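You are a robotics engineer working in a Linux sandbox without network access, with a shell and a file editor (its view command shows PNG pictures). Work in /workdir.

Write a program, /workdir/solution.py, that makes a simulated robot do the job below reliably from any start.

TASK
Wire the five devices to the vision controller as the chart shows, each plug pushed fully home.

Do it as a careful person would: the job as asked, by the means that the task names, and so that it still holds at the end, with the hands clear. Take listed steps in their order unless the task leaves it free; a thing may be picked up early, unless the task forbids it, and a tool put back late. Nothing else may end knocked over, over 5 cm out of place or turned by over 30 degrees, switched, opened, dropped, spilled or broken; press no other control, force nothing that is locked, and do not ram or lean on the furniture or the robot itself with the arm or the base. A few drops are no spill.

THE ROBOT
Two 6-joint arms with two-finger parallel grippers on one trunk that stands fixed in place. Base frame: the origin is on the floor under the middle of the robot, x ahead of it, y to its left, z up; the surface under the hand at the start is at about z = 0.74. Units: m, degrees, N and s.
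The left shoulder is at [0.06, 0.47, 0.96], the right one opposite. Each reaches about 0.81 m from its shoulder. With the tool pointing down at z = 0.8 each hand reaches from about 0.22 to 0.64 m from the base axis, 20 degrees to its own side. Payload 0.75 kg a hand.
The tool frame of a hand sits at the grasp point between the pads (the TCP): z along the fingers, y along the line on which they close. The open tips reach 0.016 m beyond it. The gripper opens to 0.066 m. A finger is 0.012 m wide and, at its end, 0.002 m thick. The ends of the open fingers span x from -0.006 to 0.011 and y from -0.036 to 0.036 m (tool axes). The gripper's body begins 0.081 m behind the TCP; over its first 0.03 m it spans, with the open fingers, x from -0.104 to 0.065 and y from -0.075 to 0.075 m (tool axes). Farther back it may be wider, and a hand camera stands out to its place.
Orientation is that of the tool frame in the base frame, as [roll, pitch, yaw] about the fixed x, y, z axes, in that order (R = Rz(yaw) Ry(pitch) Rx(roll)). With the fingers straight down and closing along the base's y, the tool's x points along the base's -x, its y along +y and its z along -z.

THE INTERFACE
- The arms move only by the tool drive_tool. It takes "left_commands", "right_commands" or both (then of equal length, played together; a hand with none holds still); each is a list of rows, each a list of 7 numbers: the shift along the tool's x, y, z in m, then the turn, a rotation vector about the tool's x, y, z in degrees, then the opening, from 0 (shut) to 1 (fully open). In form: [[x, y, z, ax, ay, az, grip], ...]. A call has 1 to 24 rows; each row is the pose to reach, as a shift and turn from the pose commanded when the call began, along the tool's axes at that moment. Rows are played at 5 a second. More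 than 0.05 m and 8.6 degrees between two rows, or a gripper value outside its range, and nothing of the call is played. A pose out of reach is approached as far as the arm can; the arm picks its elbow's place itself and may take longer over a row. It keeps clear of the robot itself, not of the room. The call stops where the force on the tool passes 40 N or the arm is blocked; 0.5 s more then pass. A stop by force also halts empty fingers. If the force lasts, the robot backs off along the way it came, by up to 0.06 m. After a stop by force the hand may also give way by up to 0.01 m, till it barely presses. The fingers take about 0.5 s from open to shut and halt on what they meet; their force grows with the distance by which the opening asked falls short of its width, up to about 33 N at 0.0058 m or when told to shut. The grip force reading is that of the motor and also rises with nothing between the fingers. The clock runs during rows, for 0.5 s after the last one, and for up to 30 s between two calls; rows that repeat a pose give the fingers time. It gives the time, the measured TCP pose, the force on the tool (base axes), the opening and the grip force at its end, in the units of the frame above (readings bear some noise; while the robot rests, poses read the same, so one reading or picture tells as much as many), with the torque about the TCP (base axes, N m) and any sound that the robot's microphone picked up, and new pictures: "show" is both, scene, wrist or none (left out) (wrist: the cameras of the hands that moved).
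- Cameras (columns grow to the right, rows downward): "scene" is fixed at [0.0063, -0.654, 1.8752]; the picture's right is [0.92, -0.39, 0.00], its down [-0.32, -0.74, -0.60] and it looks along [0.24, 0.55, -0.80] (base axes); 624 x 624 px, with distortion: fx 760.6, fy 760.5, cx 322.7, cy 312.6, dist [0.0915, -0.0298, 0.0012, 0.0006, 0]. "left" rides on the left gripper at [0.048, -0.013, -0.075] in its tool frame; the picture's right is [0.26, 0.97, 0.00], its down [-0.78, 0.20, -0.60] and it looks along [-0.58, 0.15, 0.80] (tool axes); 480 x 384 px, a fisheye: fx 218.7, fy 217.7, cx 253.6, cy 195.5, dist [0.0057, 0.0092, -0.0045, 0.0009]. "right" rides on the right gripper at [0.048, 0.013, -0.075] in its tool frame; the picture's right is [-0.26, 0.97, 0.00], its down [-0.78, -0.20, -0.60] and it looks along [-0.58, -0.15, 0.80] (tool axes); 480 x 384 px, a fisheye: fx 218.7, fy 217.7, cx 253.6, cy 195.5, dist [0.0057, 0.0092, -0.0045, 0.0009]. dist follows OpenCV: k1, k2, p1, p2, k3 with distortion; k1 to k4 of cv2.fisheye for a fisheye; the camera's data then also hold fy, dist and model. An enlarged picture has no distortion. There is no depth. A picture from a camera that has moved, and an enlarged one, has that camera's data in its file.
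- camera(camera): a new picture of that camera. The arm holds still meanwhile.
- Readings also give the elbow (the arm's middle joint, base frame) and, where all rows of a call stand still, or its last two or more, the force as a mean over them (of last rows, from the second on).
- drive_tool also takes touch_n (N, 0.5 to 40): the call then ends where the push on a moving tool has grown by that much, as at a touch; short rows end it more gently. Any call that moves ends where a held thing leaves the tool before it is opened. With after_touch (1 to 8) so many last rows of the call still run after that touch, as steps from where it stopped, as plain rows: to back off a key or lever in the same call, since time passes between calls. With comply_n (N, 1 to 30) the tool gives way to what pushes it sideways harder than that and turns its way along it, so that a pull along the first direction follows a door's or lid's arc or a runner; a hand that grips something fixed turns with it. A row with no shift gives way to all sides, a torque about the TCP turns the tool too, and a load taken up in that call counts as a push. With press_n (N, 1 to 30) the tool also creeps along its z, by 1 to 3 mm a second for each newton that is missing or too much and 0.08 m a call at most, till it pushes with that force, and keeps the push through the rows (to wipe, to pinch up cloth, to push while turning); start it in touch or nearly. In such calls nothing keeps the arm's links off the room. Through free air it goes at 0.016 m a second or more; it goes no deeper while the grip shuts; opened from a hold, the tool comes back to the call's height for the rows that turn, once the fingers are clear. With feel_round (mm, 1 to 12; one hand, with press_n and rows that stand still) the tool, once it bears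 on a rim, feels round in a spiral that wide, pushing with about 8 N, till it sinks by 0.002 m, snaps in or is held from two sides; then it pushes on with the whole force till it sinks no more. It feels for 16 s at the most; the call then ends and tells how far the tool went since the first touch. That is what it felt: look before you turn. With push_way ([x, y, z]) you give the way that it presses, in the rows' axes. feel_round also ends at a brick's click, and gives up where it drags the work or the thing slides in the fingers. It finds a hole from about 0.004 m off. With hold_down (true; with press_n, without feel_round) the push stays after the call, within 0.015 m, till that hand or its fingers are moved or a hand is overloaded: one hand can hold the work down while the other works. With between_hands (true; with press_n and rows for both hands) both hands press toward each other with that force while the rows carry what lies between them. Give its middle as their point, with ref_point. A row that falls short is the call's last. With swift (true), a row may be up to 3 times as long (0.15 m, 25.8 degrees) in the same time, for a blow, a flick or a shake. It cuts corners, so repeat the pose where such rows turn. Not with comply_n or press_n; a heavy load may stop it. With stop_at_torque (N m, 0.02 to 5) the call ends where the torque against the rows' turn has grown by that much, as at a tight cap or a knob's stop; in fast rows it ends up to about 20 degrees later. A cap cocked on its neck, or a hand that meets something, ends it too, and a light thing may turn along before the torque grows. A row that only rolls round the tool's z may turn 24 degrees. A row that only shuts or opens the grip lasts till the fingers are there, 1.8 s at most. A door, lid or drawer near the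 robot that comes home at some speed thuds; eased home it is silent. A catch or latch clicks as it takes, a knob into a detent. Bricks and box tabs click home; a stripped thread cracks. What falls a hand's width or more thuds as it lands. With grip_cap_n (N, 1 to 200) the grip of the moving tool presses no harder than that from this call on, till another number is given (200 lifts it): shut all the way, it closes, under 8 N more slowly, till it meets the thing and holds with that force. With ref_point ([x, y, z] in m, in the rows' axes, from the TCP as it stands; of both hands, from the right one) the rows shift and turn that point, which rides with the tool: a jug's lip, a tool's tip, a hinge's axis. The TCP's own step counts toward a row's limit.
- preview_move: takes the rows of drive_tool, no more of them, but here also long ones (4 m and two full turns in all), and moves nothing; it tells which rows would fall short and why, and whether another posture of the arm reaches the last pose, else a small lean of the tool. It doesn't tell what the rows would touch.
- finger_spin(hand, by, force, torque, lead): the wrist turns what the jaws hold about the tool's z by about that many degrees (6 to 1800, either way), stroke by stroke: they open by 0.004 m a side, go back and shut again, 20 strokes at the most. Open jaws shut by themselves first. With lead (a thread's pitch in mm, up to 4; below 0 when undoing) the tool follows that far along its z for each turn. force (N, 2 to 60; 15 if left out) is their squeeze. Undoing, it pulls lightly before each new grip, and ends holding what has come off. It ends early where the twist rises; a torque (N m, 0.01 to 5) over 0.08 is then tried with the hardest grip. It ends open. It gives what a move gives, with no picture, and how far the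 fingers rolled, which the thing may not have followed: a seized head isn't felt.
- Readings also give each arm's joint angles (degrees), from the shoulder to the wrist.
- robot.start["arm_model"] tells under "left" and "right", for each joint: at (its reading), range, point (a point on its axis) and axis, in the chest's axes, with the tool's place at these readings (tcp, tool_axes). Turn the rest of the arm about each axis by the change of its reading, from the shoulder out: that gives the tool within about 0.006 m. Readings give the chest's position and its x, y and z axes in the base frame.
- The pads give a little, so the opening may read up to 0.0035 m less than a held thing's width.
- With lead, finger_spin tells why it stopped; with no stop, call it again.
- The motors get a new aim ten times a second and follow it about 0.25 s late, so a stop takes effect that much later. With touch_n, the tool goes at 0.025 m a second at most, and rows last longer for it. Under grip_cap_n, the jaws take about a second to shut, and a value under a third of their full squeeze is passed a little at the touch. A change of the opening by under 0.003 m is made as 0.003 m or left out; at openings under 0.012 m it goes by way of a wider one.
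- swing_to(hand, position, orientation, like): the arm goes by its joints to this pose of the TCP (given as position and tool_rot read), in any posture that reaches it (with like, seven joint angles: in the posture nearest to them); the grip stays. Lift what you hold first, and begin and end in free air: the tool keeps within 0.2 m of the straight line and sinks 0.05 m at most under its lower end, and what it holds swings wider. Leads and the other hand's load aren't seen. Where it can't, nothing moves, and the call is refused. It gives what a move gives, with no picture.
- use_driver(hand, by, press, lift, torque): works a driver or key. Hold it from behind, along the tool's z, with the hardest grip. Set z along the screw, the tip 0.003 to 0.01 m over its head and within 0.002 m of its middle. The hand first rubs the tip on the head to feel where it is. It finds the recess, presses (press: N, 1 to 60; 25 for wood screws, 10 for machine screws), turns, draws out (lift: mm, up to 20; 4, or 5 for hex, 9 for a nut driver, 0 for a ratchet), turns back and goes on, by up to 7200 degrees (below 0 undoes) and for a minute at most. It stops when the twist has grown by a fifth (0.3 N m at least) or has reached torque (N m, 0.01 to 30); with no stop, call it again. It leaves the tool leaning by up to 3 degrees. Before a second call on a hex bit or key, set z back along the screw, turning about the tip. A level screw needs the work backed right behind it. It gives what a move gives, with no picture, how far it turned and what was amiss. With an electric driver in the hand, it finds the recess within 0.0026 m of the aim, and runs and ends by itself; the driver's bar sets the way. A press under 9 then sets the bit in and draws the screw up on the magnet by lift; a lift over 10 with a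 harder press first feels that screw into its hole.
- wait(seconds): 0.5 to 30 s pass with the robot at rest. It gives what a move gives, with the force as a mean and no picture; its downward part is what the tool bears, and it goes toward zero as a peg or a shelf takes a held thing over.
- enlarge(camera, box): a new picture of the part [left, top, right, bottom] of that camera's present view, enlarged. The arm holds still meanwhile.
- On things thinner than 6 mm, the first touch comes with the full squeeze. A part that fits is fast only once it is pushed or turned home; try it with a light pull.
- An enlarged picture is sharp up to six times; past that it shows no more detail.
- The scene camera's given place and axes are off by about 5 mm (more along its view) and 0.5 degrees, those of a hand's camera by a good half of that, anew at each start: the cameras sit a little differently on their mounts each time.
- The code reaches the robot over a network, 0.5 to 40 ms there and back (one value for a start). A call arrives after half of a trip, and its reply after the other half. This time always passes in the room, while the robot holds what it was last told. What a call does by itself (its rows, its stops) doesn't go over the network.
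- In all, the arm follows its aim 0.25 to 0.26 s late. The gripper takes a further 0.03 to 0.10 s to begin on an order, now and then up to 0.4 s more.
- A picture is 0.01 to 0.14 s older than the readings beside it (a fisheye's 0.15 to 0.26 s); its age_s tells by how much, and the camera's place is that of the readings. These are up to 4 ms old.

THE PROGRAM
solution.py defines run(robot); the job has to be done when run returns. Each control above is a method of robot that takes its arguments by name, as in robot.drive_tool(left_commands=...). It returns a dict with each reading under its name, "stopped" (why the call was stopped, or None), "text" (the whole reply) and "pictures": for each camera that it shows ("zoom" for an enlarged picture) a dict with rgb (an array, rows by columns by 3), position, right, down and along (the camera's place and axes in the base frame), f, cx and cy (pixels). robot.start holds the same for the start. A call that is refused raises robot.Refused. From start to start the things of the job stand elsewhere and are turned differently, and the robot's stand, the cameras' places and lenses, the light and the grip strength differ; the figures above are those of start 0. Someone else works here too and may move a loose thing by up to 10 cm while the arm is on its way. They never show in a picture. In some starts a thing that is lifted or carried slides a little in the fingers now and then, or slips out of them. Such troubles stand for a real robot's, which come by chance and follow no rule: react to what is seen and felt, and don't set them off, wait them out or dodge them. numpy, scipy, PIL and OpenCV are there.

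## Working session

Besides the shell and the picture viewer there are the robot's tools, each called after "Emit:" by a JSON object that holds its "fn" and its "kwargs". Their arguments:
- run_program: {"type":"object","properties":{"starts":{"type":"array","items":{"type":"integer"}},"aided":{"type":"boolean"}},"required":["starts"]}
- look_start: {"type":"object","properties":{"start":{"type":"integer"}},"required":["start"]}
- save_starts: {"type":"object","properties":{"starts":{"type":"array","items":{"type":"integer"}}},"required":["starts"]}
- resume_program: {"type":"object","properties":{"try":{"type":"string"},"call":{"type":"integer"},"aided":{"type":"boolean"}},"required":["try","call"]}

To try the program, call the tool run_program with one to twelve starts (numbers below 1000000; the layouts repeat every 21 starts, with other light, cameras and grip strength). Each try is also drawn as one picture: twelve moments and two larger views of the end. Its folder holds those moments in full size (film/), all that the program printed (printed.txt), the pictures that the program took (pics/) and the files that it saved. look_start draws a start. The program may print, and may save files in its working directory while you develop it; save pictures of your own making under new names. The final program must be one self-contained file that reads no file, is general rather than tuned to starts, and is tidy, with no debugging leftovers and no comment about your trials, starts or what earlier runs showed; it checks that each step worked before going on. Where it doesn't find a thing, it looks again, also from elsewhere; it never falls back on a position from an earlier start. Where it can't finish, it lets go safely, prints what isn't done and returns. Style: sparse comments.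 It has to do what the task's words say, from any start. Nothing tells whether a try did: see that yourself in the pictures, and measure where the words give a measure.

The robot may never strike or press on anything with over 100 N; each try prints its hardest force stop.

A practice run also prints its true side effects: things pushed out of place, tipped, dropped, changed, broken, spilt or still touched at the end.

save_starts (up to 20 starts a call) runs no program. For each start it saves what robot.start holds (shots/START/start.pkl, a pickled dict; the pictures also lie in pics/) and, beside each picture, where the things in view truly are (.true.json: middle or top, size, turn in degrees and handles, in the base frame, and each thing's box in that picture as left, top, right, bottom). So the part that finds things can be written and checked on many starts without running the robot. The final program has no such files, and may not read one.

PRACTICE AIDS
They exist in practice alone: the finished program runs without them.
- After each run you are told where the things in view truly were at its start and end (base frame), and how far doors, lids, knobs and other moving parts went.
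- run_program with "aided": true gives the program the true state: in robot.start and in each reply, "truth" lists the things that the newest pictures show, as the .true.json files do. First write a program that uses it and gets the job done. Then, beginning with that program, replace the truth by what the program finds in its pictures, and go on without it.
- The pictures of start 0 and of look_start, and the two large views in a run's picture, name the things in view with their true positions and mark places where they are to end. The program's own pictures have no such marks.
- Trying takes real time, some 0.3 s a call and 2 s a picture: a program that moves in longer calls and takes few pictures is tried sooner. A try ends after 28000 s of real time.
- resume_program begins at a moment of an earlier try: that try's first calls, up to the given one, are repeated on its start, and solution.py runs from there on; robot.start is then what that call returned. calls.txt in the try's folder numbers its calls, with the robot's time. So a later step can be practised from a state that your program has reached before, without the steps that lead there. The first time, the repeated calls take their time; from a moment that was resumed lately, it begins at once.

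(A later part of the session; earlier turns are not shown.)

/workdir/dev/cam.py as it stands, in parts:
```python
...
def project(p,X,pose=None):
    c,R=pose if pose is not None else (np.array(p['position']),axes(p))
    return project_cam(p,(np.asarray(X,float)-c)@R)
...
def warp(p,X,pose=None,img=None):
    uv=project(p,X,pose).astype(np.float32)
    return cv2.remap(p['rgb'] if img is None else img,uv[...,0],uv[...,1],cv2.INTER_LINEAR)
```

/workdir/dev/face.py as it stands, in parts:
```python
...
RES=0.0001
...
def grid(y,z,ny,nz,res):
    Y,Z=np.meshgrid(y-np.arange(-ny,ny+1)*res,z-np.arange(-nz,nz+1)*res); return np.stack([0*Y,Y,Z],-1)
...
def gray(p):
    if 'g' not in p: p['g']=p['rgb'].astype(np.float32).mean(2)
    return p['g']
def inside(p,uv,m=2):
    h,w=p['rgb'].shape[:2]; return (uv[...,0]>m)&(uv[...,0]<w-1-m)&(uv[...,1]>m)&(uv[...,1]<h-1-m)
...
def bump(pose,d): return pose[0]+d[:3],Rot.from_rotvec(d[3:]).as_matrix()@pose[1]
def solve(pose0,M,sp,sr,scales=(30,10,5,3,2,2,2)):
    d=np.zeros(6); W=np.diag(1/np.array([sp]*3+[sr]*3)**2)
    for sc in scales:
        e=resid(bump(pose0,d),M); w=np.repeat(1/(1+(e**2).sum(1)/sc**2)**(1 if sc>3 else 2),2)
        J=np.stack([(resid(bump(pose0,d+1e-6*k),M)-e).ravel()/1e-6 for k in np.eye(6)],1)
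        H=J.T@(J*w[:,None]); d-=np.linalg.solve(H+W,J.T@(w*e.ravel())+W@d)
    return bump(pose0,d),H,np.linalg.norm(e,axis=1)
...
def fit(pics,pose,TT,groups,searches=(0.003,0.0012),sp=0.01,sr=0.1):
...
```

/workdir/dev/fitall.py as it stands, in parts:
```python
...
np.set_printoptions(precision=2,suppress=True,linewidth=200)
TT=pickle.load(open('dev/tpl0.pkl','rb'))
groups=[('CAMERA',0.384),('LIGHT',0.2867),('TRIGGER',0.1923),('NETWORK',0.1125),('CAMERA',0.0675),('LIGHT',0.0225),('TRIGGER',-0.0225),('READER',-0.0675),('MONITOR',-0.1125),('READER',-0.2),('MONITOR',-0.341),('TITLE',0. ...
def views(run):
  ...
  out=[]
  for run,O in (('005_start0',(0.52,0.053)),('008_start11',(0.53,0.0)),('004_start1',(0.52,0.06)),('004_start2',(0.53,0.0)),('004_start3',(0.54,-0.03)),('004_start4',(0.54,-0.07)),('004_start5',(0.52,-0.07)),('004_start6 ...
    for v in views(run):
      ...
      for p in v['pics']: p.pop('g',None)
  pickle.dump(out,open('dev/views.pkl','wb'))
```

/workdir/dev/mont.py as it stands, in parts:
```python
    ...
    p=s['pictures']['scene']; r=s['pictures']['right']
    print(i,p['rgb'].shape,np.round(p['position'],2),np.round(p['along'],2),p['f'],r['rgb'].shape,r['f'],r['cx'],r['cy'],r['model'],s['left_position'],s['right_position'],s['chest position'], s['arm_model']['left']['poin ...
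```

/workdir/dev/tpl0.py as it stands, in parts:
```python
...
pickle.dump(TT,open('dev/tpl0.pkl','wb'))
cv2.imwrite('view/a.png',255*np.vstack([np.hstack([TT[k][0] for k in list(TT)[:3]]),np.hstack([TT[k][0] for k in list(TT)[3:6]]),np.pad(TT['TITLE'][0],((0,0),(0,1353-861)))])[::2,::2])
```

```bash
cd /workdir; cat > dev/ba2.py <<'E'
import sys; sys.path.insert(0,'dev')
import pickle
from face import *
import face
from fitall import groups
from scipy.optimize import least_squares
from scipy.sparse import lil_matrix
np.set_printoptions(precision=2,suppress=True,linewidth=200)
TT=pickle.load(open('dev/tpl0.pkl','rb')); V=pickle.load(open('dev/views.pkl','rb'))
V=[v for v in V if not(v['run']=='004_start5' and v['h']=='right' and v['pose'][0][1]>-0.09 and v['rd']['right_position'][1]<-0.1)]
names=list(TT)
for it in range(3):
    for v in V:
        f=fit(v['pics'],v['pose'],TT,groups,(0.0025,0.0012) if it==0 else (0.0012,),0.02,0.2); v['pose']=f[0]; v['M']=[m for m,e in zip(f[3],f[2]) if e<(12 if it==0 else 4)]
    G=len(groups); n=len(V)
    # per group dy,dz,dx; per template 2x2 affine
    def model(x,m):
        g=m['g']; name,y0=groups[g]; A=np.eye(2)+x[3*G+4*names.index(name):][:4].reshape(2,2)
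        return np.r_[x[3*g+2],np.array([y0,0])+x[3*g:3*g+2]+A@(m['X'][1:]-[y0,0])]
    N=3*G+4*len(names); x=np.zeros(N)
    for _ in range(5):
        H=np.zeros((N+6*n,)*2); gr=np.zeros(N+6*n); ee=[]
        for a,v in enumerate(V):
            def res(x,pose):
                c,R=pose; X=np.array([model(x,m) for m in v['M']]); d=np.array([m['ray'] for m in v['M']])@R.T
                return ((c+d*((X[:,:1]-c[0])/d[:,:1])-X)[:,1:]/np.array([m['sig'] for m in v['M']])[:,None]).ravel()
            e=res(x,v['pose']); w=1/(1+(e/1.0)**2); ee+=list(e)
            gs={m['g'] for m in v['M']}; idx=[3*g+k for g in gs for k in range(3)]+[3*G+4*names.index(nm)+k for nm in {groups[g][0] for g in gs} for k in range(4)]
            J=[(res(x+1e-6*np.eye(N)[i],v['pose'])-e)/1e-6 for i in idx]+[(res(x,bump(v['pose'],1e-6*k))-e)/1e-6 for k in np.eye(6)]
            J=np.array(J).T; idx+=list(range(N+6*a,N+6*a+6)); H[np.ix_(idx,idx)]+=J.T@(J*w[:,None]); gr[idx]+=J.T@(w*e)
        pr=np.r_[np.tile([1e4,1e4,1e12 if it!=1 else 1e4],G),np.full(4*len(names),1e2)]
        for g in range(3,9): pr[3*g+2]=1e12
        for g in (4,7): pr[3*g]=pr[3*g+1]=1e12
        H[:N,:N]+=np.diag(pr); gr[:N]+=pr*x; H[N:,N:]+=np.eye(6*n)*10
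        d=-np.linalg.solve(H,gr); x+=d[:N]
        for a,v in enumerate(V): v['pose']=bump(v['pose'],d[N+6*a:N+6*a+6])
    print('rms',np.median(np.abs(ee))); print(1000*x[:3*G].reshape(-1,3).T); print(100*x[3*G:].reshape(-1,4).T)
    groups=[(nm,(y+x[3*g]) if (g<3 or g in(9,10)) else y) for g,(nm,y) in enumerate(groups)]
    if it==1:
        for v in V: v['pose']=fit(v['pics'],v['pose'],TT,groups,(0.0012,),0.02,0.2)[0]
    for name in names:
        img,zc=TT[name]; ny,nz=(img.shape[1]-1)//2,(img.shape[0]-1)//2; S=0; W=0
        for v in V:
            for g,(nm,y0) in enumerate(groups):
                ms=[m for m in v['M'] if m['g']==g]
                if nm!=name or len(ms)<4: continue
                for p in v['pics'][1:]:
                    P=grid(y0,zc,ny,nz,RES); uv=project(p,P,v['pose']); px=RES/np.sqrt(np.linalg.norm(uv[nz,ny+1]-uv[nz,ny])*np.linalg.norm(uv[nz+1,ny]-uv[nz,ny]))
                    if px>0.00045: continue
                    im=warp(p,P,v['pose'],gray(p)); bg=cv2.morphologyEx(cv2.GaussianBlur(im,(0,0),2),cv2.MORPH_OPEN,np.ones((35,35),np.uint8)); im=im-bg; ok=inside(p,uv).astype(np.float32)
                    k=(im*img*ok).sum()/((img*img*ok).sum()+1e-3)
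                    if k<20: continue
                    im/=k; bad=cv2.GaussianBlur(np.abs(cv2.GaussianBlur(im-img,(0,0),4)),(0,0),15)
                    w=ok*np.exp(-(bad/0.05)**2)/(px/0.0002)**4; S=S+w*im; W=W+w
        im=S/(W+1e-9); im=np.clip((im-0.03)/(np.percentile(im,98)-0.03),0,1).astype(np.float32)
        if name!='TITLE': im[:25]=0
        TT[name]=(im,zc)
    print([(a,round(b,5)) for a,b in groups])
for v in V:
    for p in v['pics']: p.pop('g',None)
pickle.dump((TT,groups),open('dev/tpl1.pkl','wb')); pickle.dump(V,open('dev/views2.pkl','wb'))
cv2.imwrite('view/a.png',(255*np.vstack([np.hstack([TT[k][0] for k in list(TT)[:3]]),np.hstack([TT[k][0] for k in list(TT)[3:6]]),np.pad(TT['TITLE'][0],((0,0),(0,1353-861)))])).astype(np.uint8))
E
time python3 dev/ba2.py
```

```text
rms 0.13986248168665313
[[-0.43 -0.09  0.16  0.15 -0.    0.28  0.13  0.    0.32  0.38  3.43  0.06]
 [ 0.8   0.69  0.47  0.25 -0.   -0.05 -0.18  0.   -0.07 -0.75 -1.3   0.17]
 [-0.    0.    0.   -0.   -0.   -0.   -0.    0.    0.   -0.   -0.    0.  ]]
[[-0.24 -0.37 -0.19 -0.11 -0.15 -0.47 -0.17]
 [-1.09  0.16 -0.69 -1.38  0.57 -0.36 -0.01]
 [ 0.26  0.12  0.18  0.22  0.28  0.25  0.01]
 [-0.45 -1.03 -0.94 -0.73 -1.24 -1.31 -0.04]]
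[('CAMERA', np.float64(0.38357)), ('LIGHT', np.float64(0.28661)), ('TRIGGER', np.float64(0.19246)), ('NETWORK', 0.1125), ('CAMERA', 0.0675), ('LIGHT', 0.0225), ('TRIGGER', -0.0225), ('READER', -0.0675), ('MONITOR', -0.1125), ('READER', np.float64(-0.19962)), ('MONITOR', np.float64(-0.33757)), ('TITLE', 0.0)]
rms 0.1330380167302114
[[-0.07 -0.22 -0.11  0.01 -0.    0.09 -0.    0.    0.    0.07  0.12  0.01]
 [ 0.71  0.57  0.49  0.03  0.   -0.06 -0.12 -0.   -0.06 -0.46 -0.85 -0.17]
 [ 0.27  0.24  0.01 -0.   -0.    0.    0.    0.   -0.   -0.17 -0.37  0.62]]
[[-0.01  0.04 -0.11 -0.05  0.06  0.07  0.05]
 [ 0.2   0.18 -0.2   0.    0.   -0.07 -0.  ]
 [-0.01 -0.03  0.06  0.16  0.19  0.18 -0.01]
 [-0.85 -0.82 -0.51 -0.44 -0.78 -0.53  0.04]]
[('CAMERA', np.float64(0.3835)), ('LIGHT', np.float64(0.28639)), ('TRIGGER', np.float64(0.19235)), ('NETWORK', 0.1125), ('CAMERA', 0.0675), ('LIGHT', 0.0225), ('TRIGGER', -0.0225), ('READER', -0.0675), ('MONITOR', -0.1125), ('READER', np.float64(-0.19955)), ('MONITOR', np.float64(-0.33744)), ('TITLE', 0.0)]
rms 0.12382667285473145
[[ 0.1  -0.02 -0.13 -0.03 -0.    0.02 -0.11  0.   -0.07 -0.15 -0.52 -0.  ]
 [ 0.68  0.61  0.52  0.03  0.   -0.03 -0.04 -0.   -0.09 -0.43 -0.85 -0.  ]
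 [-0.    0.    0.   -0.   -0.   -0.   -0.   -0.    0.   -0.   -0.    0.  ]]
[[ 0.01  0.07  0.05 -0.04  0.18  0.2   0.03]
 [ 0.1   0.06  0.04  0.53 -0.14 -0.03  0.  ]
 [ 0.22  0.04  0.04  0.15  0.2   0.1   0.01]
 [-0.31 -0.24 -0.09 -0.25 -0.13  0.18  0.  ]]
[('CAMERA', np.float64(0.38359)), ('LIGHT', np.float64(0.28636)), ('TRIGGER', np.float64(0.19222)), ('NETWORK', 0.1125), ('CAMERA', 0.0675), ('LIGHT', 0.0225), ('TRIGGER', -0.0225), ('READER', -0.0675), ('MONITOR', -0.1125), ('READER', np.float64(-0.19971)), ('MONITOR', np.float64(-0.33797)), ('TITLE', 0.0)]
real	0m57.971s
user	0m52.567s
sys	0m5.752s
```

View /workdir/view/a.png

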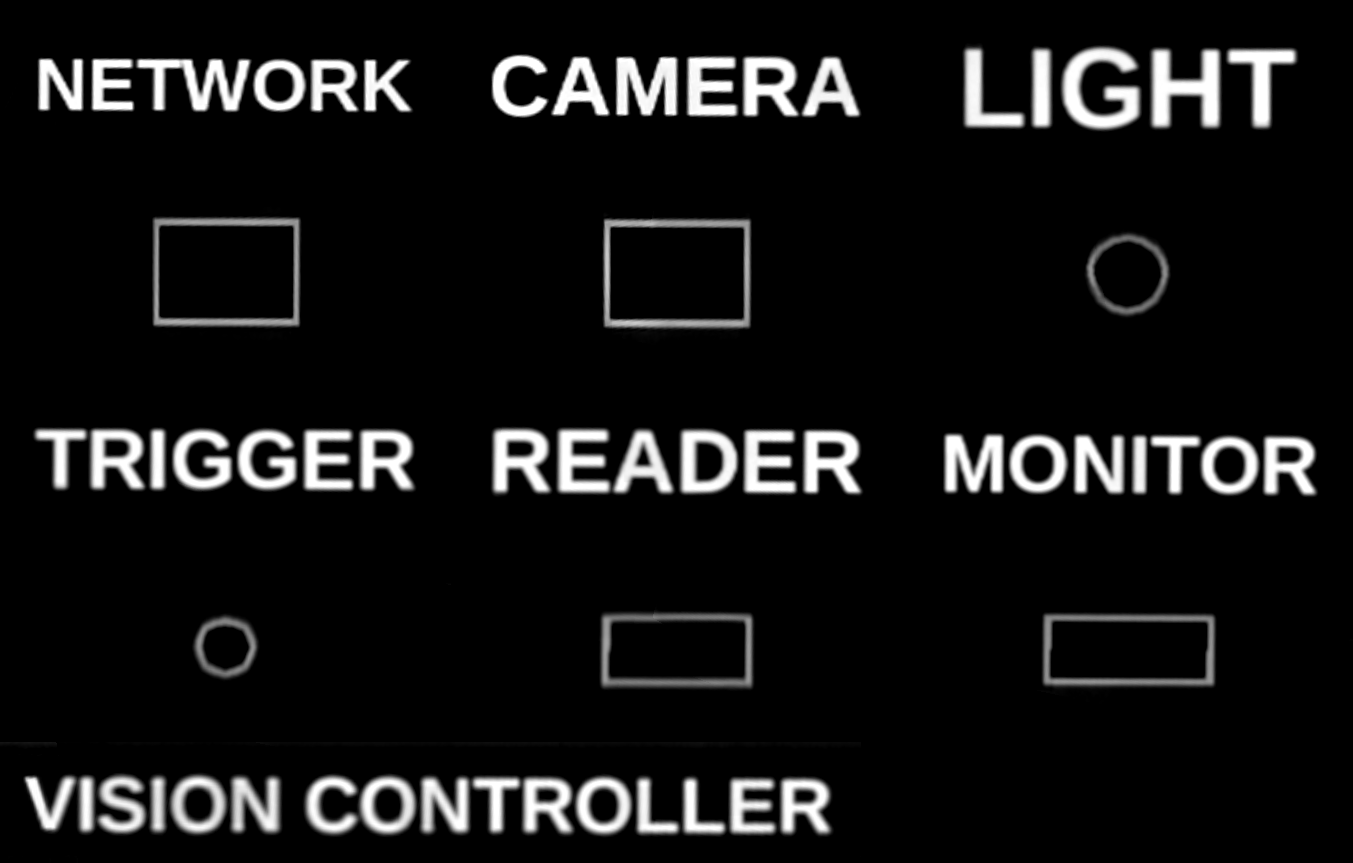

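```bash
cd /workdir; cat > dev/vec.py <<'E'
import sys; sys.path.insert(0,'dev')
import pickle, json
from face import *
from scipy.optimize import minimize, least_squares
TT,groups=pickle.load(open('dev/tpl1.pkl','rb'))
def letters(name):
    img,zc=TT[name]; word='VISIONCONTROLLER' if name=='TITLE' else name
    big=cv2.resize(img,None,fx=4,fy=4,interpolation=cv2.INTER_CUBIC); h,w=img.shape
    m=(big>0.47).astype(np.uint8); m[(20 if name=='TITLE' else 30)*4*0:12*4]=0; m[150*4:]=0
    n,lab,st,_=cv2.connectedComponentsWithStats(m); ids=sorted([i for i in range(1,n) if st[i,4]>2000],key=lambda i:st[i,0])
    print(name,len(ids),len(word))
    if len(ids)!=len(word): return {}
    top=np.median([st[i,1] for i,c in zip(ids,word) if c not in 'COGS']); bot=np.median([st[i,1]+st[i,3] for i,c in zip(ids,word) if c not in 'COGS'])
    out={}
    for i,c in zip(ids,word):
        cs,_=cv2.findContours((lab==i).astype(np.uint8),cv2.RETR_CCOMP,cv2.CHAIN_APPROX_NONE); H=bot-top
        out[c]=[np.round((cv2.approxPolyDP(k,H*0.016,True)[:,0]+0.5-[st[i,0],top])/H*60).astype(int) for k in cs if len(k)>20]
    return out
F={}
for nm in ('TITLE','NETWORK','MONITOR','CAMERA','TRIGGER','READER','LIGHT'): F.update(letters(nm))
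print(sorted(F))
def rect(x0,x1): return np.array([[x0,0],[x1,0],[x1,60],[x0,60]])
P=lambda s:[np.array(p.split(),int).reshape(-1,2) for p in s.split('|')]
# straight letters by hand from the traced sizes
for c in sorted(F): print(c,' | '.join(' '.join(f'{a} {b}' for a,b in p) for p in F[c]))
pickle.dump(F,open('dev/font0.pkl','wb'))
E
python3 dev/vec.py
```

```text
TITLE 16 16
NETWORK 6 7
MONITOR 7 7
CAMERA 6 6
TRIGGER 7 7
READER 6 6
LIGHT 5 5
['A', 'C', 'D', 'E', 'G', 'H', 'I', 'L', 'M', 'N', 'O', 'R', 'S', 'T', 'V']
A 22 1 3 47 1 58 3 60 12 58 18 45 36 45 40 47 44 58 48 60 55 59 56 56 37 3 32 0 | 28 15 30 16 35 31 34 34 25 34 21 32
C 15 0 7 7 1 17 0 36 3 47 12 56 23 60 35 60 45 57 54 49 56 46 55 43 46 40 40 47 36 49 29 50 22 48 14 41 12 27 16 15 23 10 36 10 46 17 54 15 55 11 47 2 38 -1 24 -2
D 2 1 0 4 1 59 3 60 28 59 36 58 44 53 50 45 53 36 53 21 48 10 40 4 29 0 4 0 | 16 11 27 11 33 13 36 16 40 22 40 37 34 45 28 48 17 49 14 46 14 14
E 2 1 1 58 4 60 48 59 49 52 47 50 17 49 13 47 13 39 15 35 42 36 45 33 45 27 43 25 14 24 14 12 15 11 45 11 48 8 47 1 41 0
G 20 0 9 6 1 17 0 26 1 39 5 49 13 57 25 61 41 60 54 55 58 52 59 49 59 32 57 29 35 29 33 31 33 37 34 39 45 39 47 41 47 46 41 49 33 51 25 50 20 48 16 43 13 33 13 27 15 18 20 12 26 9 33 9 41 12 47 17 57 14 54 8 45 1 31 -1
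H 1 1 0 59 3 60 13 59 13 38 15 36 37 35 38 37 39 59 42 60 50 60 52 54 51 2 49 0 42 0 39 2 38 23 15 24 14 22 13 1 10 0
I 4 0 1 1 0 57 2 60 10 60 13 57 13 3 11 0
L 1 0 0 3 0 58 3 60 44 59 45 52 43 50 14 50 13 49 13 2 10 0
M 0 1 0 58 10 59 12 57 11 30 13 19 26 58 29 59 36 58 48 22 50 24 49 57 51 59 61 58 61 1 51 0 44 1 32 39 28 34 19 3 15 0
N 2 0 1 2 1 58 6 60 12 58 12 24 14 22 35 57 40 60 50 58 51 56 51 2 44 0 40 2 40 41 38 41 16 2 13 0
O 18 2 8 8 1 19 0 35 2 44 8 52 18 59 33 60 42 58 52 51 58 39 59 25 55 14 50 8 41 2 33 1 | 28 11 35 12 41 15 44 19 46 27 45 37 43 43 38 48 31 50 24 50 19 47 13 38 12 32 13 23 17 17 21 13
R 2 1 0 12 1 58 4 60 12 59 14 38 26 37 29 40 40 59 46 60 53 60 53 56 41 36 42 34 49 30 52 23 52 13 49 7 43 3 36 1 | 13 13 15 11 34 12 39 16 38 22 36 25 32 26 14 26 13 24
S 12 1 4 6 2 11 2 19 4 24 11 30 34 37 37 43 33 48 22 49 16 47 10 42 5 42 1 45 1 49 7 55 18 60 31 60 41 57 47 52 49 48 50 39 48 32 39 26 19 20 15 17 15 14 19 10 27 9 32 11 38 15 42 15 47 13 47 8 42 3 34 0 21 -1
T 1 1 0 5 1 10 17 11 19 12 20 58 23 60 31 59 33 55 33 12 34 11 51 10 52 8 51 2 49 0
V 1 0 0 3 18 53 23 57 33 57 39 47 54 5 54 2 51 0 47 -1 41 2 29 37 27 39 23 33 13 1 10 -1
```

```bash
cd /workdir; cat > dev/font.py <<'E'
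GLYPHS = {
    'A': '0 60 22 0 37 0 59 60 46 60 41 45 18 45 13 60, 29 10 21 35 38 35',
    'C': '30 -1 44 2 52 9 55 16 44 19 39 12 30 9 19 12 13 21 13 37 18 47 30 51 40 48 45 40 56 44 49 55 30 61 12 56 3 47 0 30 3 14 13 3',
    'D': '0 0 22 0 38 3 49 12 53 30 49 46 39 57 24 60 0 60, 13 10 24 10 35 13 40 22 40 37 35 47 24 50 13 50',
    'E': '0 0 47 0 47 10 13 10 13 25 45 25 45 34 13 34 13 50 49 50 49 60 0 60',
    'G': '31 -1 45 2 54 9 57 15 45 18 40 12 31 9 19 12 13 22 13 37 19 48 31 51 40 49 46 46 46 38 32 38 32 29 58 29 58 51 46 58 30 61 13 56 3 46 0 30 3 14 14 3',
    'H': '0 0 13 0 13 24 39 24 39 0 51 0 51 60 39 60 39 34 13 34 13 60 0 60',
    'I': '0 0 13 0 13 60 0 60',
    'K': '0 0 13 0 13 27 40 0 54 0 29 25 56 60 42 60 20 32 13 38 13 60 0 60',
    'L': '0 0 13 0 13 50 45 50 45 60 0 60',
    'M': '0 0 17 0 31 46 44 0 61 0 61 60 50 60 50 11 35 60 26 60 11 11 11 60 0 60',
    'N': '0 0 14 0 40 45 40 0 51 0 51 60 37 60 11 14 11 60 0 60',
    'O': '30 -1 47 3 57 13 61 30 57 46 46 57 30 61 14 57 3 46 0 30 3 13 14 3, 30 9 42 13 48 23 48 37 42 47 30 51 19 47 13 37 13 23 19 13',
    'R': '0 0 30 0 43 2 50 9 52 18 49 29 39 35 55 60 41 60 27 37 13 37 13 60 0 60, 13 10 29 10 37 12 39 18 37 25 29 27 13 27',
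    'S': '25 -1 41 2 49 14 37 16 33 10 25 8 16 11 14 16 18 21 40 27 49 35 50 46 43 57 25 61 8 57 0 45 12 43 17 50 26 51 35 49 38 43 34 37 11 31 3 23 2 12 10 2',
    'T': '0 0 51 0 51 10 32 10 32 60 19 60 19 10 0 10',
    'V': '0 0 13 0 28 48 44 0 57 0 35 60 22 60',
    'W': '0 0 13 0 23 48 34 0 48 0 59 48 69 0 82 0 67 60 52 60 41 13 30 60 16 60',
}
E
cat > dev/vec2.py <<'E'
import sys; sys.path.insert(0,'dev')
import pickle
from face import *
from font import GLYPHS
from scipy.optimize import least_squares
np.set_printoptions(precision=2,suppress=True,linewidth=200)
TT,groups=pickle.load(open('dev/tpl1.pkl','rb'))
GP={c:[np.array(p.split(),float).reshape(-1,2) for p in s.split(',')] for c,s in GLYPHS.items()}
def draw(shape,zc,word,cap,wide,z,xs,S=4):
    h,w=shape; im=np.zeros((h*S,w*S),np.uint8)
    for c,x in zip(word,xs):
        ps=[np.round((((np.c_[x+p[:,0]*wide/60,(p[:,1]-30)*cap/60-(z-zc*1000)])/(RES*1000)+[(w-1)/2,(h-1)/2]+0.5)*S-0.5)*16).astype(np.int32) for p in GP[c]]
        cv2.fillPoly(im,ps,255,cv2.LINE_8,4)
    return cv2.resize(im.astype(np.float32)/255,(w,h),interpolation=cv2.INTER_AREA)
def outline(shape,zc,kind,p):
    h,w=shape; X,Z=np.meshgrid((np.arange(w)-(w-1)/2)*RES*1000-p[0],zc*1000-(np.arange(h)-(h-1)/2)*RES*1000-p[1])
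    d=np.hypot(X,Z)-p[2] if kind=='o' else np.maximum(abs(X)-p[2],abs(Z)-p[3])
    return p[4]*np.exp(-0.5*(d/p[5])**2)
INIT={'NETWORK':(7,5),'CAMERA':(7,5),'LIGHT':(3.7,3.7),'TRIGGER':(2.8,2.8),'READER':(7.2,3.3),'MONITOR':(8.2,3.3)}
out={}; ims=[]
for name,(img,zc) in TT.items():
    word='VISIONCONTROLLER' if name=='TITLE' else name; h,w=img.shape; o=np.zeros(6)
    if name!='TITLE':
        kind='o' if name in('LIGHT','TRIGGER') else 'r'
        o=least_squares(lambda p:(outline(img.shape,zc,kind,p)-img)[180:].ravel(),[0,0,*INIT[name],0.6,0.3]).x; print(name,'outline',o)
    m=img.copy(); m[:12]=0; m[150:]=0; cols=np.where((m>0.5).any(0))[0]; rows=np.where((m>0.5).sum(1)>15)[0]
    cap=(rows[-1]-rows[0])*0.1; z=zc*1000-((rows[0]+rows[-1])/2-(h-1)/2)*0.1
    ws=np.array([GP[c][0][:,0].max() for c in word])*cap/60; gaps=np.ones(len(word)); 
    if name=='TITLE': gaps[5]=4
    if name=='NETWORK': gaps[2]=0.2; gaps[3]=0.5; gaps[1]=0.6
    gaps*=((cols[-1]-cols[0])*0.1-ws.sum())/gaps[:-1].sum(); xs=(cols[0]-(w-1)/2)*0.1+np.r_[0,np.cumsum(ws+gaps)[:-1]]
    x=np.r_[cap,cap,z,xs]
    for b in (6,3,1.5):
        t=cv2.GaussianBlur(m,(0,0),b); f=lambda x:(cv2.GaussianBlur(draw(img.shape,zc,word,x[0],x[1],x[2],x[3:]),(0,0),np.hypot(b,1.3))-t)[:150].ravel()
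        for _ in range(5):
            e=f(x); J=np.array([(f(x+0.08*k)-f(x-0.08*k))/0.16 for k in np.eye(len(x))]).T; x=x-np.linalg.lstsq(J,e,rcond=None)[0]
    print(name,x[:2],x[2]-o[1],x[3:]-o[0],np.abs(e).max().round(2))
    out[name]=dict(word=word,cap=x[0],wide=x[1],z=x[2]-o[1],xs=x[3:]-o[0],o=o[2:4])
    ims.append(np.pad(np.dstack([m,draw(img.shape,zc,word,x[0],x[1],x[2],x[3:]),m])[10:140],((0,0),(0,861-w),(0,0))))
pickle.dump(out,open('dev/words0.pkl','wb'))
cv2.imwrite('view/a.png',(255*np.vstack(ims)).astype(np.uint8))
E
python3 dev/vec2.py
```

```text
NETWORK outline [0.1  0.34 7.   5.   0.66 0.24]
NETWORK [5.07 5.05] 18.694663840296585 [-18.7  -13.41  -8.87  -4.54   2.74   8.55  13.83] 0.34
CAMERA outline [0.06 0.21 7.   5.   0.73 0.25]
CAMERA [5.84 5.92] 18.6844313407867 [-18.51 -12.55  -6.05   1.12   6.74  12.49] 0.41
LIGHT outline [0.02 0.14 3.67 3.7  0.46 0.28]
LIGHT [7.79 7.85] 18.577288561801232 [-16.28  -9.46  -6.51   2.45  10.05] 0.38
TRIGGER outline [ 0.02 -0.06  2.67  2.8   0.52  0.3 ]
TRIGGER [5.84 5.89] 18.74337294223748 [-19.01 -13.4   -7.42  -5.26   1.23   7.91  13.55] 0.32
READER outline [ 0.08 -0.35  7.16  3.27  0.53  0.29]
READER [6.14 6.21] 18.860174665271128 [-18.31 -11.85  -6.45   0.47   6.77  12.75] 0.27
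MONITOR outline [ 0.14 -0.35  8.18  3.2   0.56  0.26]
MONITOR [5.63 5.58] 18.526682468026817 [-18.35 -11.91  -5.35   0.48   2.25   7.25  13.62] 0.31
TITLE [5.37 5.33] -24.274900232099753 [-40.56 -34.97 -33.1  -27.82 -25.89 -19.75 -12.35  -6.94  -0.82   4.33   9.42  14.63  20.75  25.41  30.07  35.17] 0.44
```

View /workdir/view/a.png

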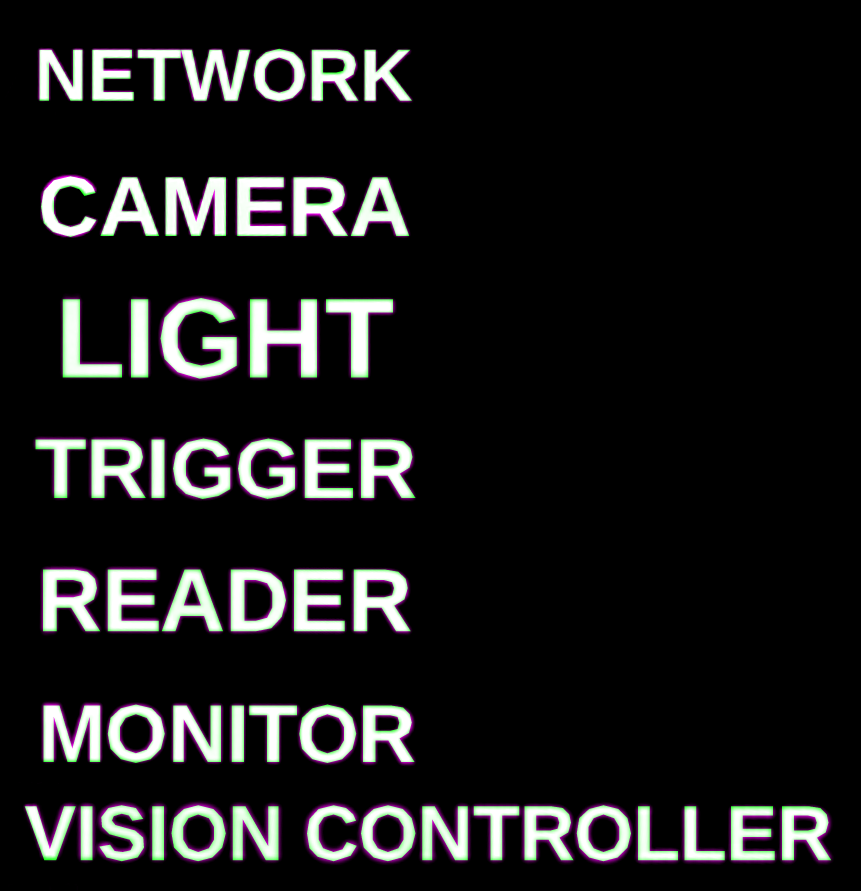

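```bash
cd /workdir; ls -la . dev runs shots | head -120; cat dev/base.py dev/kin.py dev/cam.py
```

```text
.:
total 36
drwxr-xr-x  8 agent agent 4096 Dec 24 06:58 .
drwxr-xr-x 22 root  root  4096 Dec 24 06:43 ..
drwxr-xr-x  3 agent agent 4096 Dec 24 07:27 dev
drwxr-xr-x  2 agent agent 4096 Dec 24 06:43 pics
drwxr-xr-x 15 agent agent 4096 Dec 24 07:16 runs
drwxr-xr-x 22 agent agent 4096 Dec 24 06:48 shots
-rw-r--r--  1 agent agent 1708 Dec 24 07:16 solution.py
drwxr-xr-x  3 agent agent 4096 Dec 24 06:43 start0
drwxr-xr-x  2 agent agent 4096 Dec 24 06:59 view

dev:
total 260772
drwxr-xr-x 3 agent agent      4096 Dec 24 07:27 .
drwxr-xr-x 8 agent agent      4096 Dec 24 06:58 ..
drwxr-xr-x 2 agent agent      4096 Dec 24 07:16 __pycache__
-rw-r--r-- 1 agent agent  50448011 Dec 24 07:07 ba1.pkl
-rw-r--r-- 1 agent agent      5165 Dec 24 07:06 ba1.py
-rw-r--r-- 1 agent agent      4067 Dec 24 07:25 ba2.py
-rw-r--r-- 1 agent agent      2362 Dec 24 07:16 base.py
-rw-r--r-- 1 agent agent      1804 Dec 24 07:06 cam.py
-rw-r--r-- 1 agent agent      5072 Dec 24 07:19 face.py
-rw-r--r-- 1 agent agent      2022 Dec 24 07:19 fitall.py
-rw-r--r-- 1 agent agent      1574 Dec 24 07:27 font.py
-rw-r--r-- 1 agent agent      6312 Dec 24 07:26 font0.pkl
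-rw-r--r-- 1 agent agent      1388 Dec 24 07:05 kin.py
-rw-r--r-- 1 agent agent       722 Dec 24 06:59 m.py
-rw-r--r-- 1 agent agent       659 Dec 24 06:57 mont.py
-rw-r--r-- 1 agent agent       740 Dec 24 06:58 mont2.py
-rw-r--r-- 1 agent agent       709 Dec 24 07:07 rect1.py
-rw-r--r-- 1 agent agent   4433012 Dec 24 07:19 tpl0.pkl
-rw-r--r-- 1 agent agent      1118 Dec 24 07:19 tpl0.py
-rw-r--r-- 1 agent agent   4433319 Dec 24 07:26 tpl1.pkl
-rw-r--r-- 1 agent agent      1520 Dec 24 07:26 vec.py
-rw-r--r-- 1 agent agent      2700 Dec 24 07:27 vec2.py
-rw-r--r-- 1 agent agent 104309626 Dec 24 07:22 views.pkl
-rw-r--r-- 1 agent agent 103300710 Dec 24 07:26 views2.pkl
-rw-r--r-- 1 agent agent      1724 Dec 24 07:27 words0.pkl

runs:
total 60
drwxr-xr-x 15 agent agent 4096 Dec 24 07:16 .
drwxr-xr-x  8 agent agent 4096 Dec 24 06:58 ..
drwxr-xr-x  3 agent agent 4096 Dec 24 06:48 002_start1
drwxr-xr-x  4 agent agent 4096 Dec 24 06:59 003_start0
drwxr-xr-x  4 agent agent 4096 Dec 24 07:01 004_start1
drwxr-xr-x  4 agent agent 4096 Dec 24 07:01 004_start2
drwxr-xr-x  4 agent agent 4096 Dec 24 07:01 004_start3
drwxr-xr-x  4 agent agent 4096 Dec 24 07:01 004_start4
drwxr-xr-x  4 agent agent 4096 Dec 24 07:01 004_start5
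drwxr-xr-x  4 agent agent 4096 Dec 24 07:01 004_start6
drwxr-xr-x  4 agent agent 4096 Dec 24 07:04 005_start0
drwxr-xr-x  4 agent agent 4096 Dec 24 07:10 006_start0
drwxr-xr-x  4 agent agent 4096 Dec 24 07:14 007_start3
drwxr-xr-x  4 agent agent 4096 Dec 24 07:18 008_start11
drwxr-xr-x  4 agent agent 4096 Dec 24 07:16 008_start13

shots:
total 88
drwxr-xr-x 22 agent agent 4096 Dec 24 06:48 .
drwxr-xr-x  8 agent agent 4096 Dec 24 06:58 ..
drwxr-xr-x  3 agent agent 4096 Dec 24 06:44 0
drwxr-xr-x  3 agent agent 4096 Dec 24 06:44 1
drwxr-xr-x  3 agent agent 4096 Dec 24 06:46 10
drwxr-xr-x  3 agent agent 4096 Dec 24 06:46 11
drwxr-xr-x  3 agent agent 4096 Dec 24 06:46 12
drwxr-xr-x  3 agent agent 4096 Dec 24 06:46 13
drwxr-xr-x  3 agent agent 4096 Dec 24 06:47 14
drwxr-xr-x  3 agent agent 4096 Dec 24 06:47 15
drwxr-xr-x  3 agent agent 4096 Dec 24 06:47 16
drwxr-xr-x  3 agent agent 4096 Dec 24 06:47 17
drwxr-xr-x  3 agent agent 4096 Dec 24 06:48 18
drwxr-xr-x  3 agent agent 4096 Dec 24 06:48 19
drwxr-xr-x  3 agent agent 4096 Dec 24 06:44 2
drwxr-xr-x  3 agent agent 4096 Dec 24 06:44 3
drwxr-xr-x  3 agent agent 4096 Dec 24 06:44 4
drwxr-xr-x  3 agent agent 4096 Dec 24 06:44 5
drwxr-xr-x  3 agent agent 4096 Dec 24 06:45 6
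drwxr-xr-x  3 agent agent 4096 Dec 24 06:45 7
drwxr-xr-x  3 agent agent 4096 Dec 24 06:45 8
drwxr-xr-x  3 agent agent 4096 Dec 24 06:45 9
import numpy as np, pickle, os, sys
from scipy.spatial.transform import Rotation as Rot
def R_of(rpy): return Rot.from_euler('xyz',rpy,degrees=True).as_matrix()
def tool(pitch,yaw=0):
    return Rot.from_euler('z',yaw,degrees=True).as_matrix()@Rot.from_euler('y',-pitch,degrees=True).as_matrix()@np.diag([-1.,1,-1])
class B:
    def __init__(s,robot):
        s.r=robot; st=robot.start; s.log=[('start',{},st)]; s.last=st
        s.cmd={h:(np.array(st[h+'_position']),R_of(st[h+'_tool_rot'])) for h in('left','right')}
        s.g={h:min(1,st[h+'_width']/0.066) for h in s.cmd}
    def call(s,name,**kw):
        r=getattr(s.r,name)(**kw); s.log.append((name,dict(kw,cmd=dict(s.cmd)),r))
        if 'left_position' in r: s.last=r
        return r
    def pose(s,h): return np.array(s.last[h+'_position']),R_of(s.last[h+'_tool_rot'])
    def go(s,h,p,R=None,g=None,step=0.03,hold=1,**kw):
        p0,R0=s.cmd[h]
        if R is None: R=R0
        if g is None: g=s.g[h]
        s.g[h]=g
        d=R0.T@(np.array(p)-p0); w=Rot.from_matrix(R0.T@R).as_rotvec(degrees=True)
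        n=int(min(24-hold,max(1,np.ceil(np.linalg.norm(d)/step),np.ceil(np.linalg.norm(w)/6))))
        rows=[[float(v) for v in list(d*(i+1)/n)+list(w*(i+1)/n)+[g]] for i in range(n)]
        s.cmd[h]=(np.array(p,float),R)
        return s.call('drive_tool',**{h+'_commands':rows+[rows[-1]]*hold},**kw)
    def cam(s,c): return s.call('camera',camera=c)
    def zoom(s,c,box): return s.call('enlarge',camera=c,box=[int(b) for b in box])
    def save(s): pickle.dump(s.log,open('log.pkl','wb'))
from kin import fk, ik
def goj(b,h,p,R,g=None,hold=2,**kw):
    q0=ik(h,*b.cmd[h]); q1=ik(h,np.array(p,float),R)
    if g is None: g=b.g[h]
    b.g[h]=g
    P0,R0=b.cmd[h]; P1,R1=fk(h,q1)
    n=int(max(1,np.ceil(np.degrees(abs(q1-q0).max())/4),np.ceil(np.linalg.norm(P1-P0)/0.025)))
    poses=[fk(h,q0+(q1-q0)*(i+1)/n) for i in range(n)]; poses+=[poses[-1]]*hold
    while poses:
        part,poses=poses[:24],poses[24:]; P0,R0=b.cmd[h]
        rows=[[float(v) for v in list(R0.T@(P-P0))+list(Rot.from_matrix(R0.T@Q).as_rotvec(degrees=True))+[g]] for P,Q in part]
        b.cmd[h]=part[-1]
        r=b.call('drive_tool',**{h+'_commands':rows},**(kw if not poses else {}))
    e=np.linalg.norm(b.pose(h)[0]-b.cmd[h][0])
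    if e>0.015 or r['stopped']: print('SHORT',h,p,e,r['stopped'])
    return r
import numpy as np
from scipy.spatial.transform import Rotation as Rot
UP=np.hypot(0.3,0.05955); BEND=np.arctan2(0.05955,0.3); FORE=0.3; TOOL=0.19975
SIDE={'left':1.0,'right':-1.0}
def rx(a): c,s=np.cos(a),np.sin(a); return np.array([[1,0,0],[0,c,-s],[0,s,c]])
def ry(a): c,s=np.cos(a),np.sin(a); return np.array([[c,0,s],[0,1,0],[-s,0,c]])
def rz(a): c,s=np.cos(a),np.sin(a); return np.array([[c,-s,0],[s,c,0],[0,0,1]])
def shoulder(h): return np.array([0.06,0.47*SIDE[h],0.96])
def fk(h,q):
    # q: heading, shoulder, elbow, forearm roll, wrist pitch, wrist roll (rad, own signs)
    A=rz(q[0]); e=shoulder(h)+A@ry(q[1]+BEND)@[0,0,UP]
    F=A@ry(q[1]+q[2]); w=e+F[:,2]*FORE
    R=F@rz(q[3])@ry(q[4])@rz(q[5])
    return w+R[:,2]*TOOL,R
def ik(h,p,R):
    w=p-R[:,2]*TOOL-shoulder(h); d=np.linalg.norm(w)
    if d>UP+FORE-1e-4: return None
    q0=np.arctan2(w[1],w[0]); t=np.arctan2(np.hypot(w[0],w[1]),w[2])
    a=np.arccos((UP**2+d*d-FORE**2)/(2*UP*d)); b=np.arccos((FORE**2+d*d-UP**2)/(2*FORE*d))
    q1=t-a-BEND; q2=t+b-q1
    M=(rz(q0)@ry(q1+q2)).T@R
    return np.array([q0,q1,q2,np.arctan2(M[1,2],M[0,2]),np.arccos(np.clip(M[2,2],-1,1)),np.arctan2(M[2,1],-M[2,0])])
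def jac(h,q):
    p,R=fk(h,q); J=np.zeros((6,6))
    for i in range(6):
        d=np.zeros(6); d[i]=1e-6; p2,R2=fk(h,q+d)
        J[:3,i]=(p2-p)/1e-6; J[3:,i]=Rot.from_matrix(R2@R.T).as_rotvec()/1e-6
    return J
import numpy as np, cv2
from scipy.spatial.transform import Rotation as Rot
def axes(p):
    M=np.array([p['right'],p['down'],p['along']],float).T
    u,_,v=np.linalg.svd(M); return u@v
def project_cam(p,X):
    X=np.asarray(X,float); f=p['f']; fy=p.get('fy',f); m=p.get('model')
    if m=='fisheye':
        r=np.hypot(X[...,0],X[...,1])+1e-12; t=np.arctan2(r,X[...,2]); k=p['dist']; t2=t*t
        s=t*(1+t2*(k[0]+t2*(k[1]+t2*(k[2]+t2*k[3]))))/r
        x,y=X[...,0]*s,X[...,1]*s
    else:
        z=np.maximum(X[...,2],1e-4); x,y=X[...,0]/z,X[...,1]/z
        if m=='radial':
            k=p['dist']; r2=np.minimum(x*x+y*y,1.5); s=1+r2*(k[0]+r2*(k[1]+r2*k[4]))
            x,y=x*s+2*k[2]*x*y+k[3]*(r2+2*x*x),y*s+k[2]*(r2+2*y*y)+2*k[3]*x*y
    return np.stack([f*x+p['cx'],fy*y+p['cy']],-1)
def project(p,X,pose=None):
    c,R=pose if pose is not None else (np.array(p['position']),axes(p))
    return project_cam(p,(np.asarray(X,float)-c)@R)
def rays_cam(p,uv):
    uv=np.asarray(uv,float); x=(uv[...,0]-p['cx'])/p['f']; y=(uv[...,1]-p['cy'])/p.get('fy',p['f']); m=p.get('model')
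    if m=='fisheye':
        rd=np.hypot(x,y)+1e-12; t=rd.copy(); k=p['dist']
        for _ in range(6):
            t2=t*t; t=rd/(1+t2*(k[0]+t2*(k[1]+t2*(k[2]+t2*k[3]))))
        return np.stack([x/rd*np.sin(t),y/rd*np.sin(t),np.cos(t)],-1)
    if m=='radial':
        k=p['dist']; x0,y0=x,y
        for _ in range(8):
            r2=x*x+y*y; s=1+r2*(k[0]+r2*(k[1]+r2*k[4]))
            x,y=(x0-2*k[2]*x*y-k[3]*(r2+2*x*x))/s,(y0-k[2]*(r2+2*y*y)-2*k[3]*x*y)/s
    v=np.stack([x,y,np.ones_like(x)],-1); return v/np.linalg.norm(v,axis=-1,keepdims=True)
def warp(p,X,pose=None,img=None):
    uv=project(p,X,pose).astype(np.float32)
    return cv2.remap(p['rgb'] if img is None else img,uv[...,0],uv[...,1],cv2.INTER_LINEAR)
```

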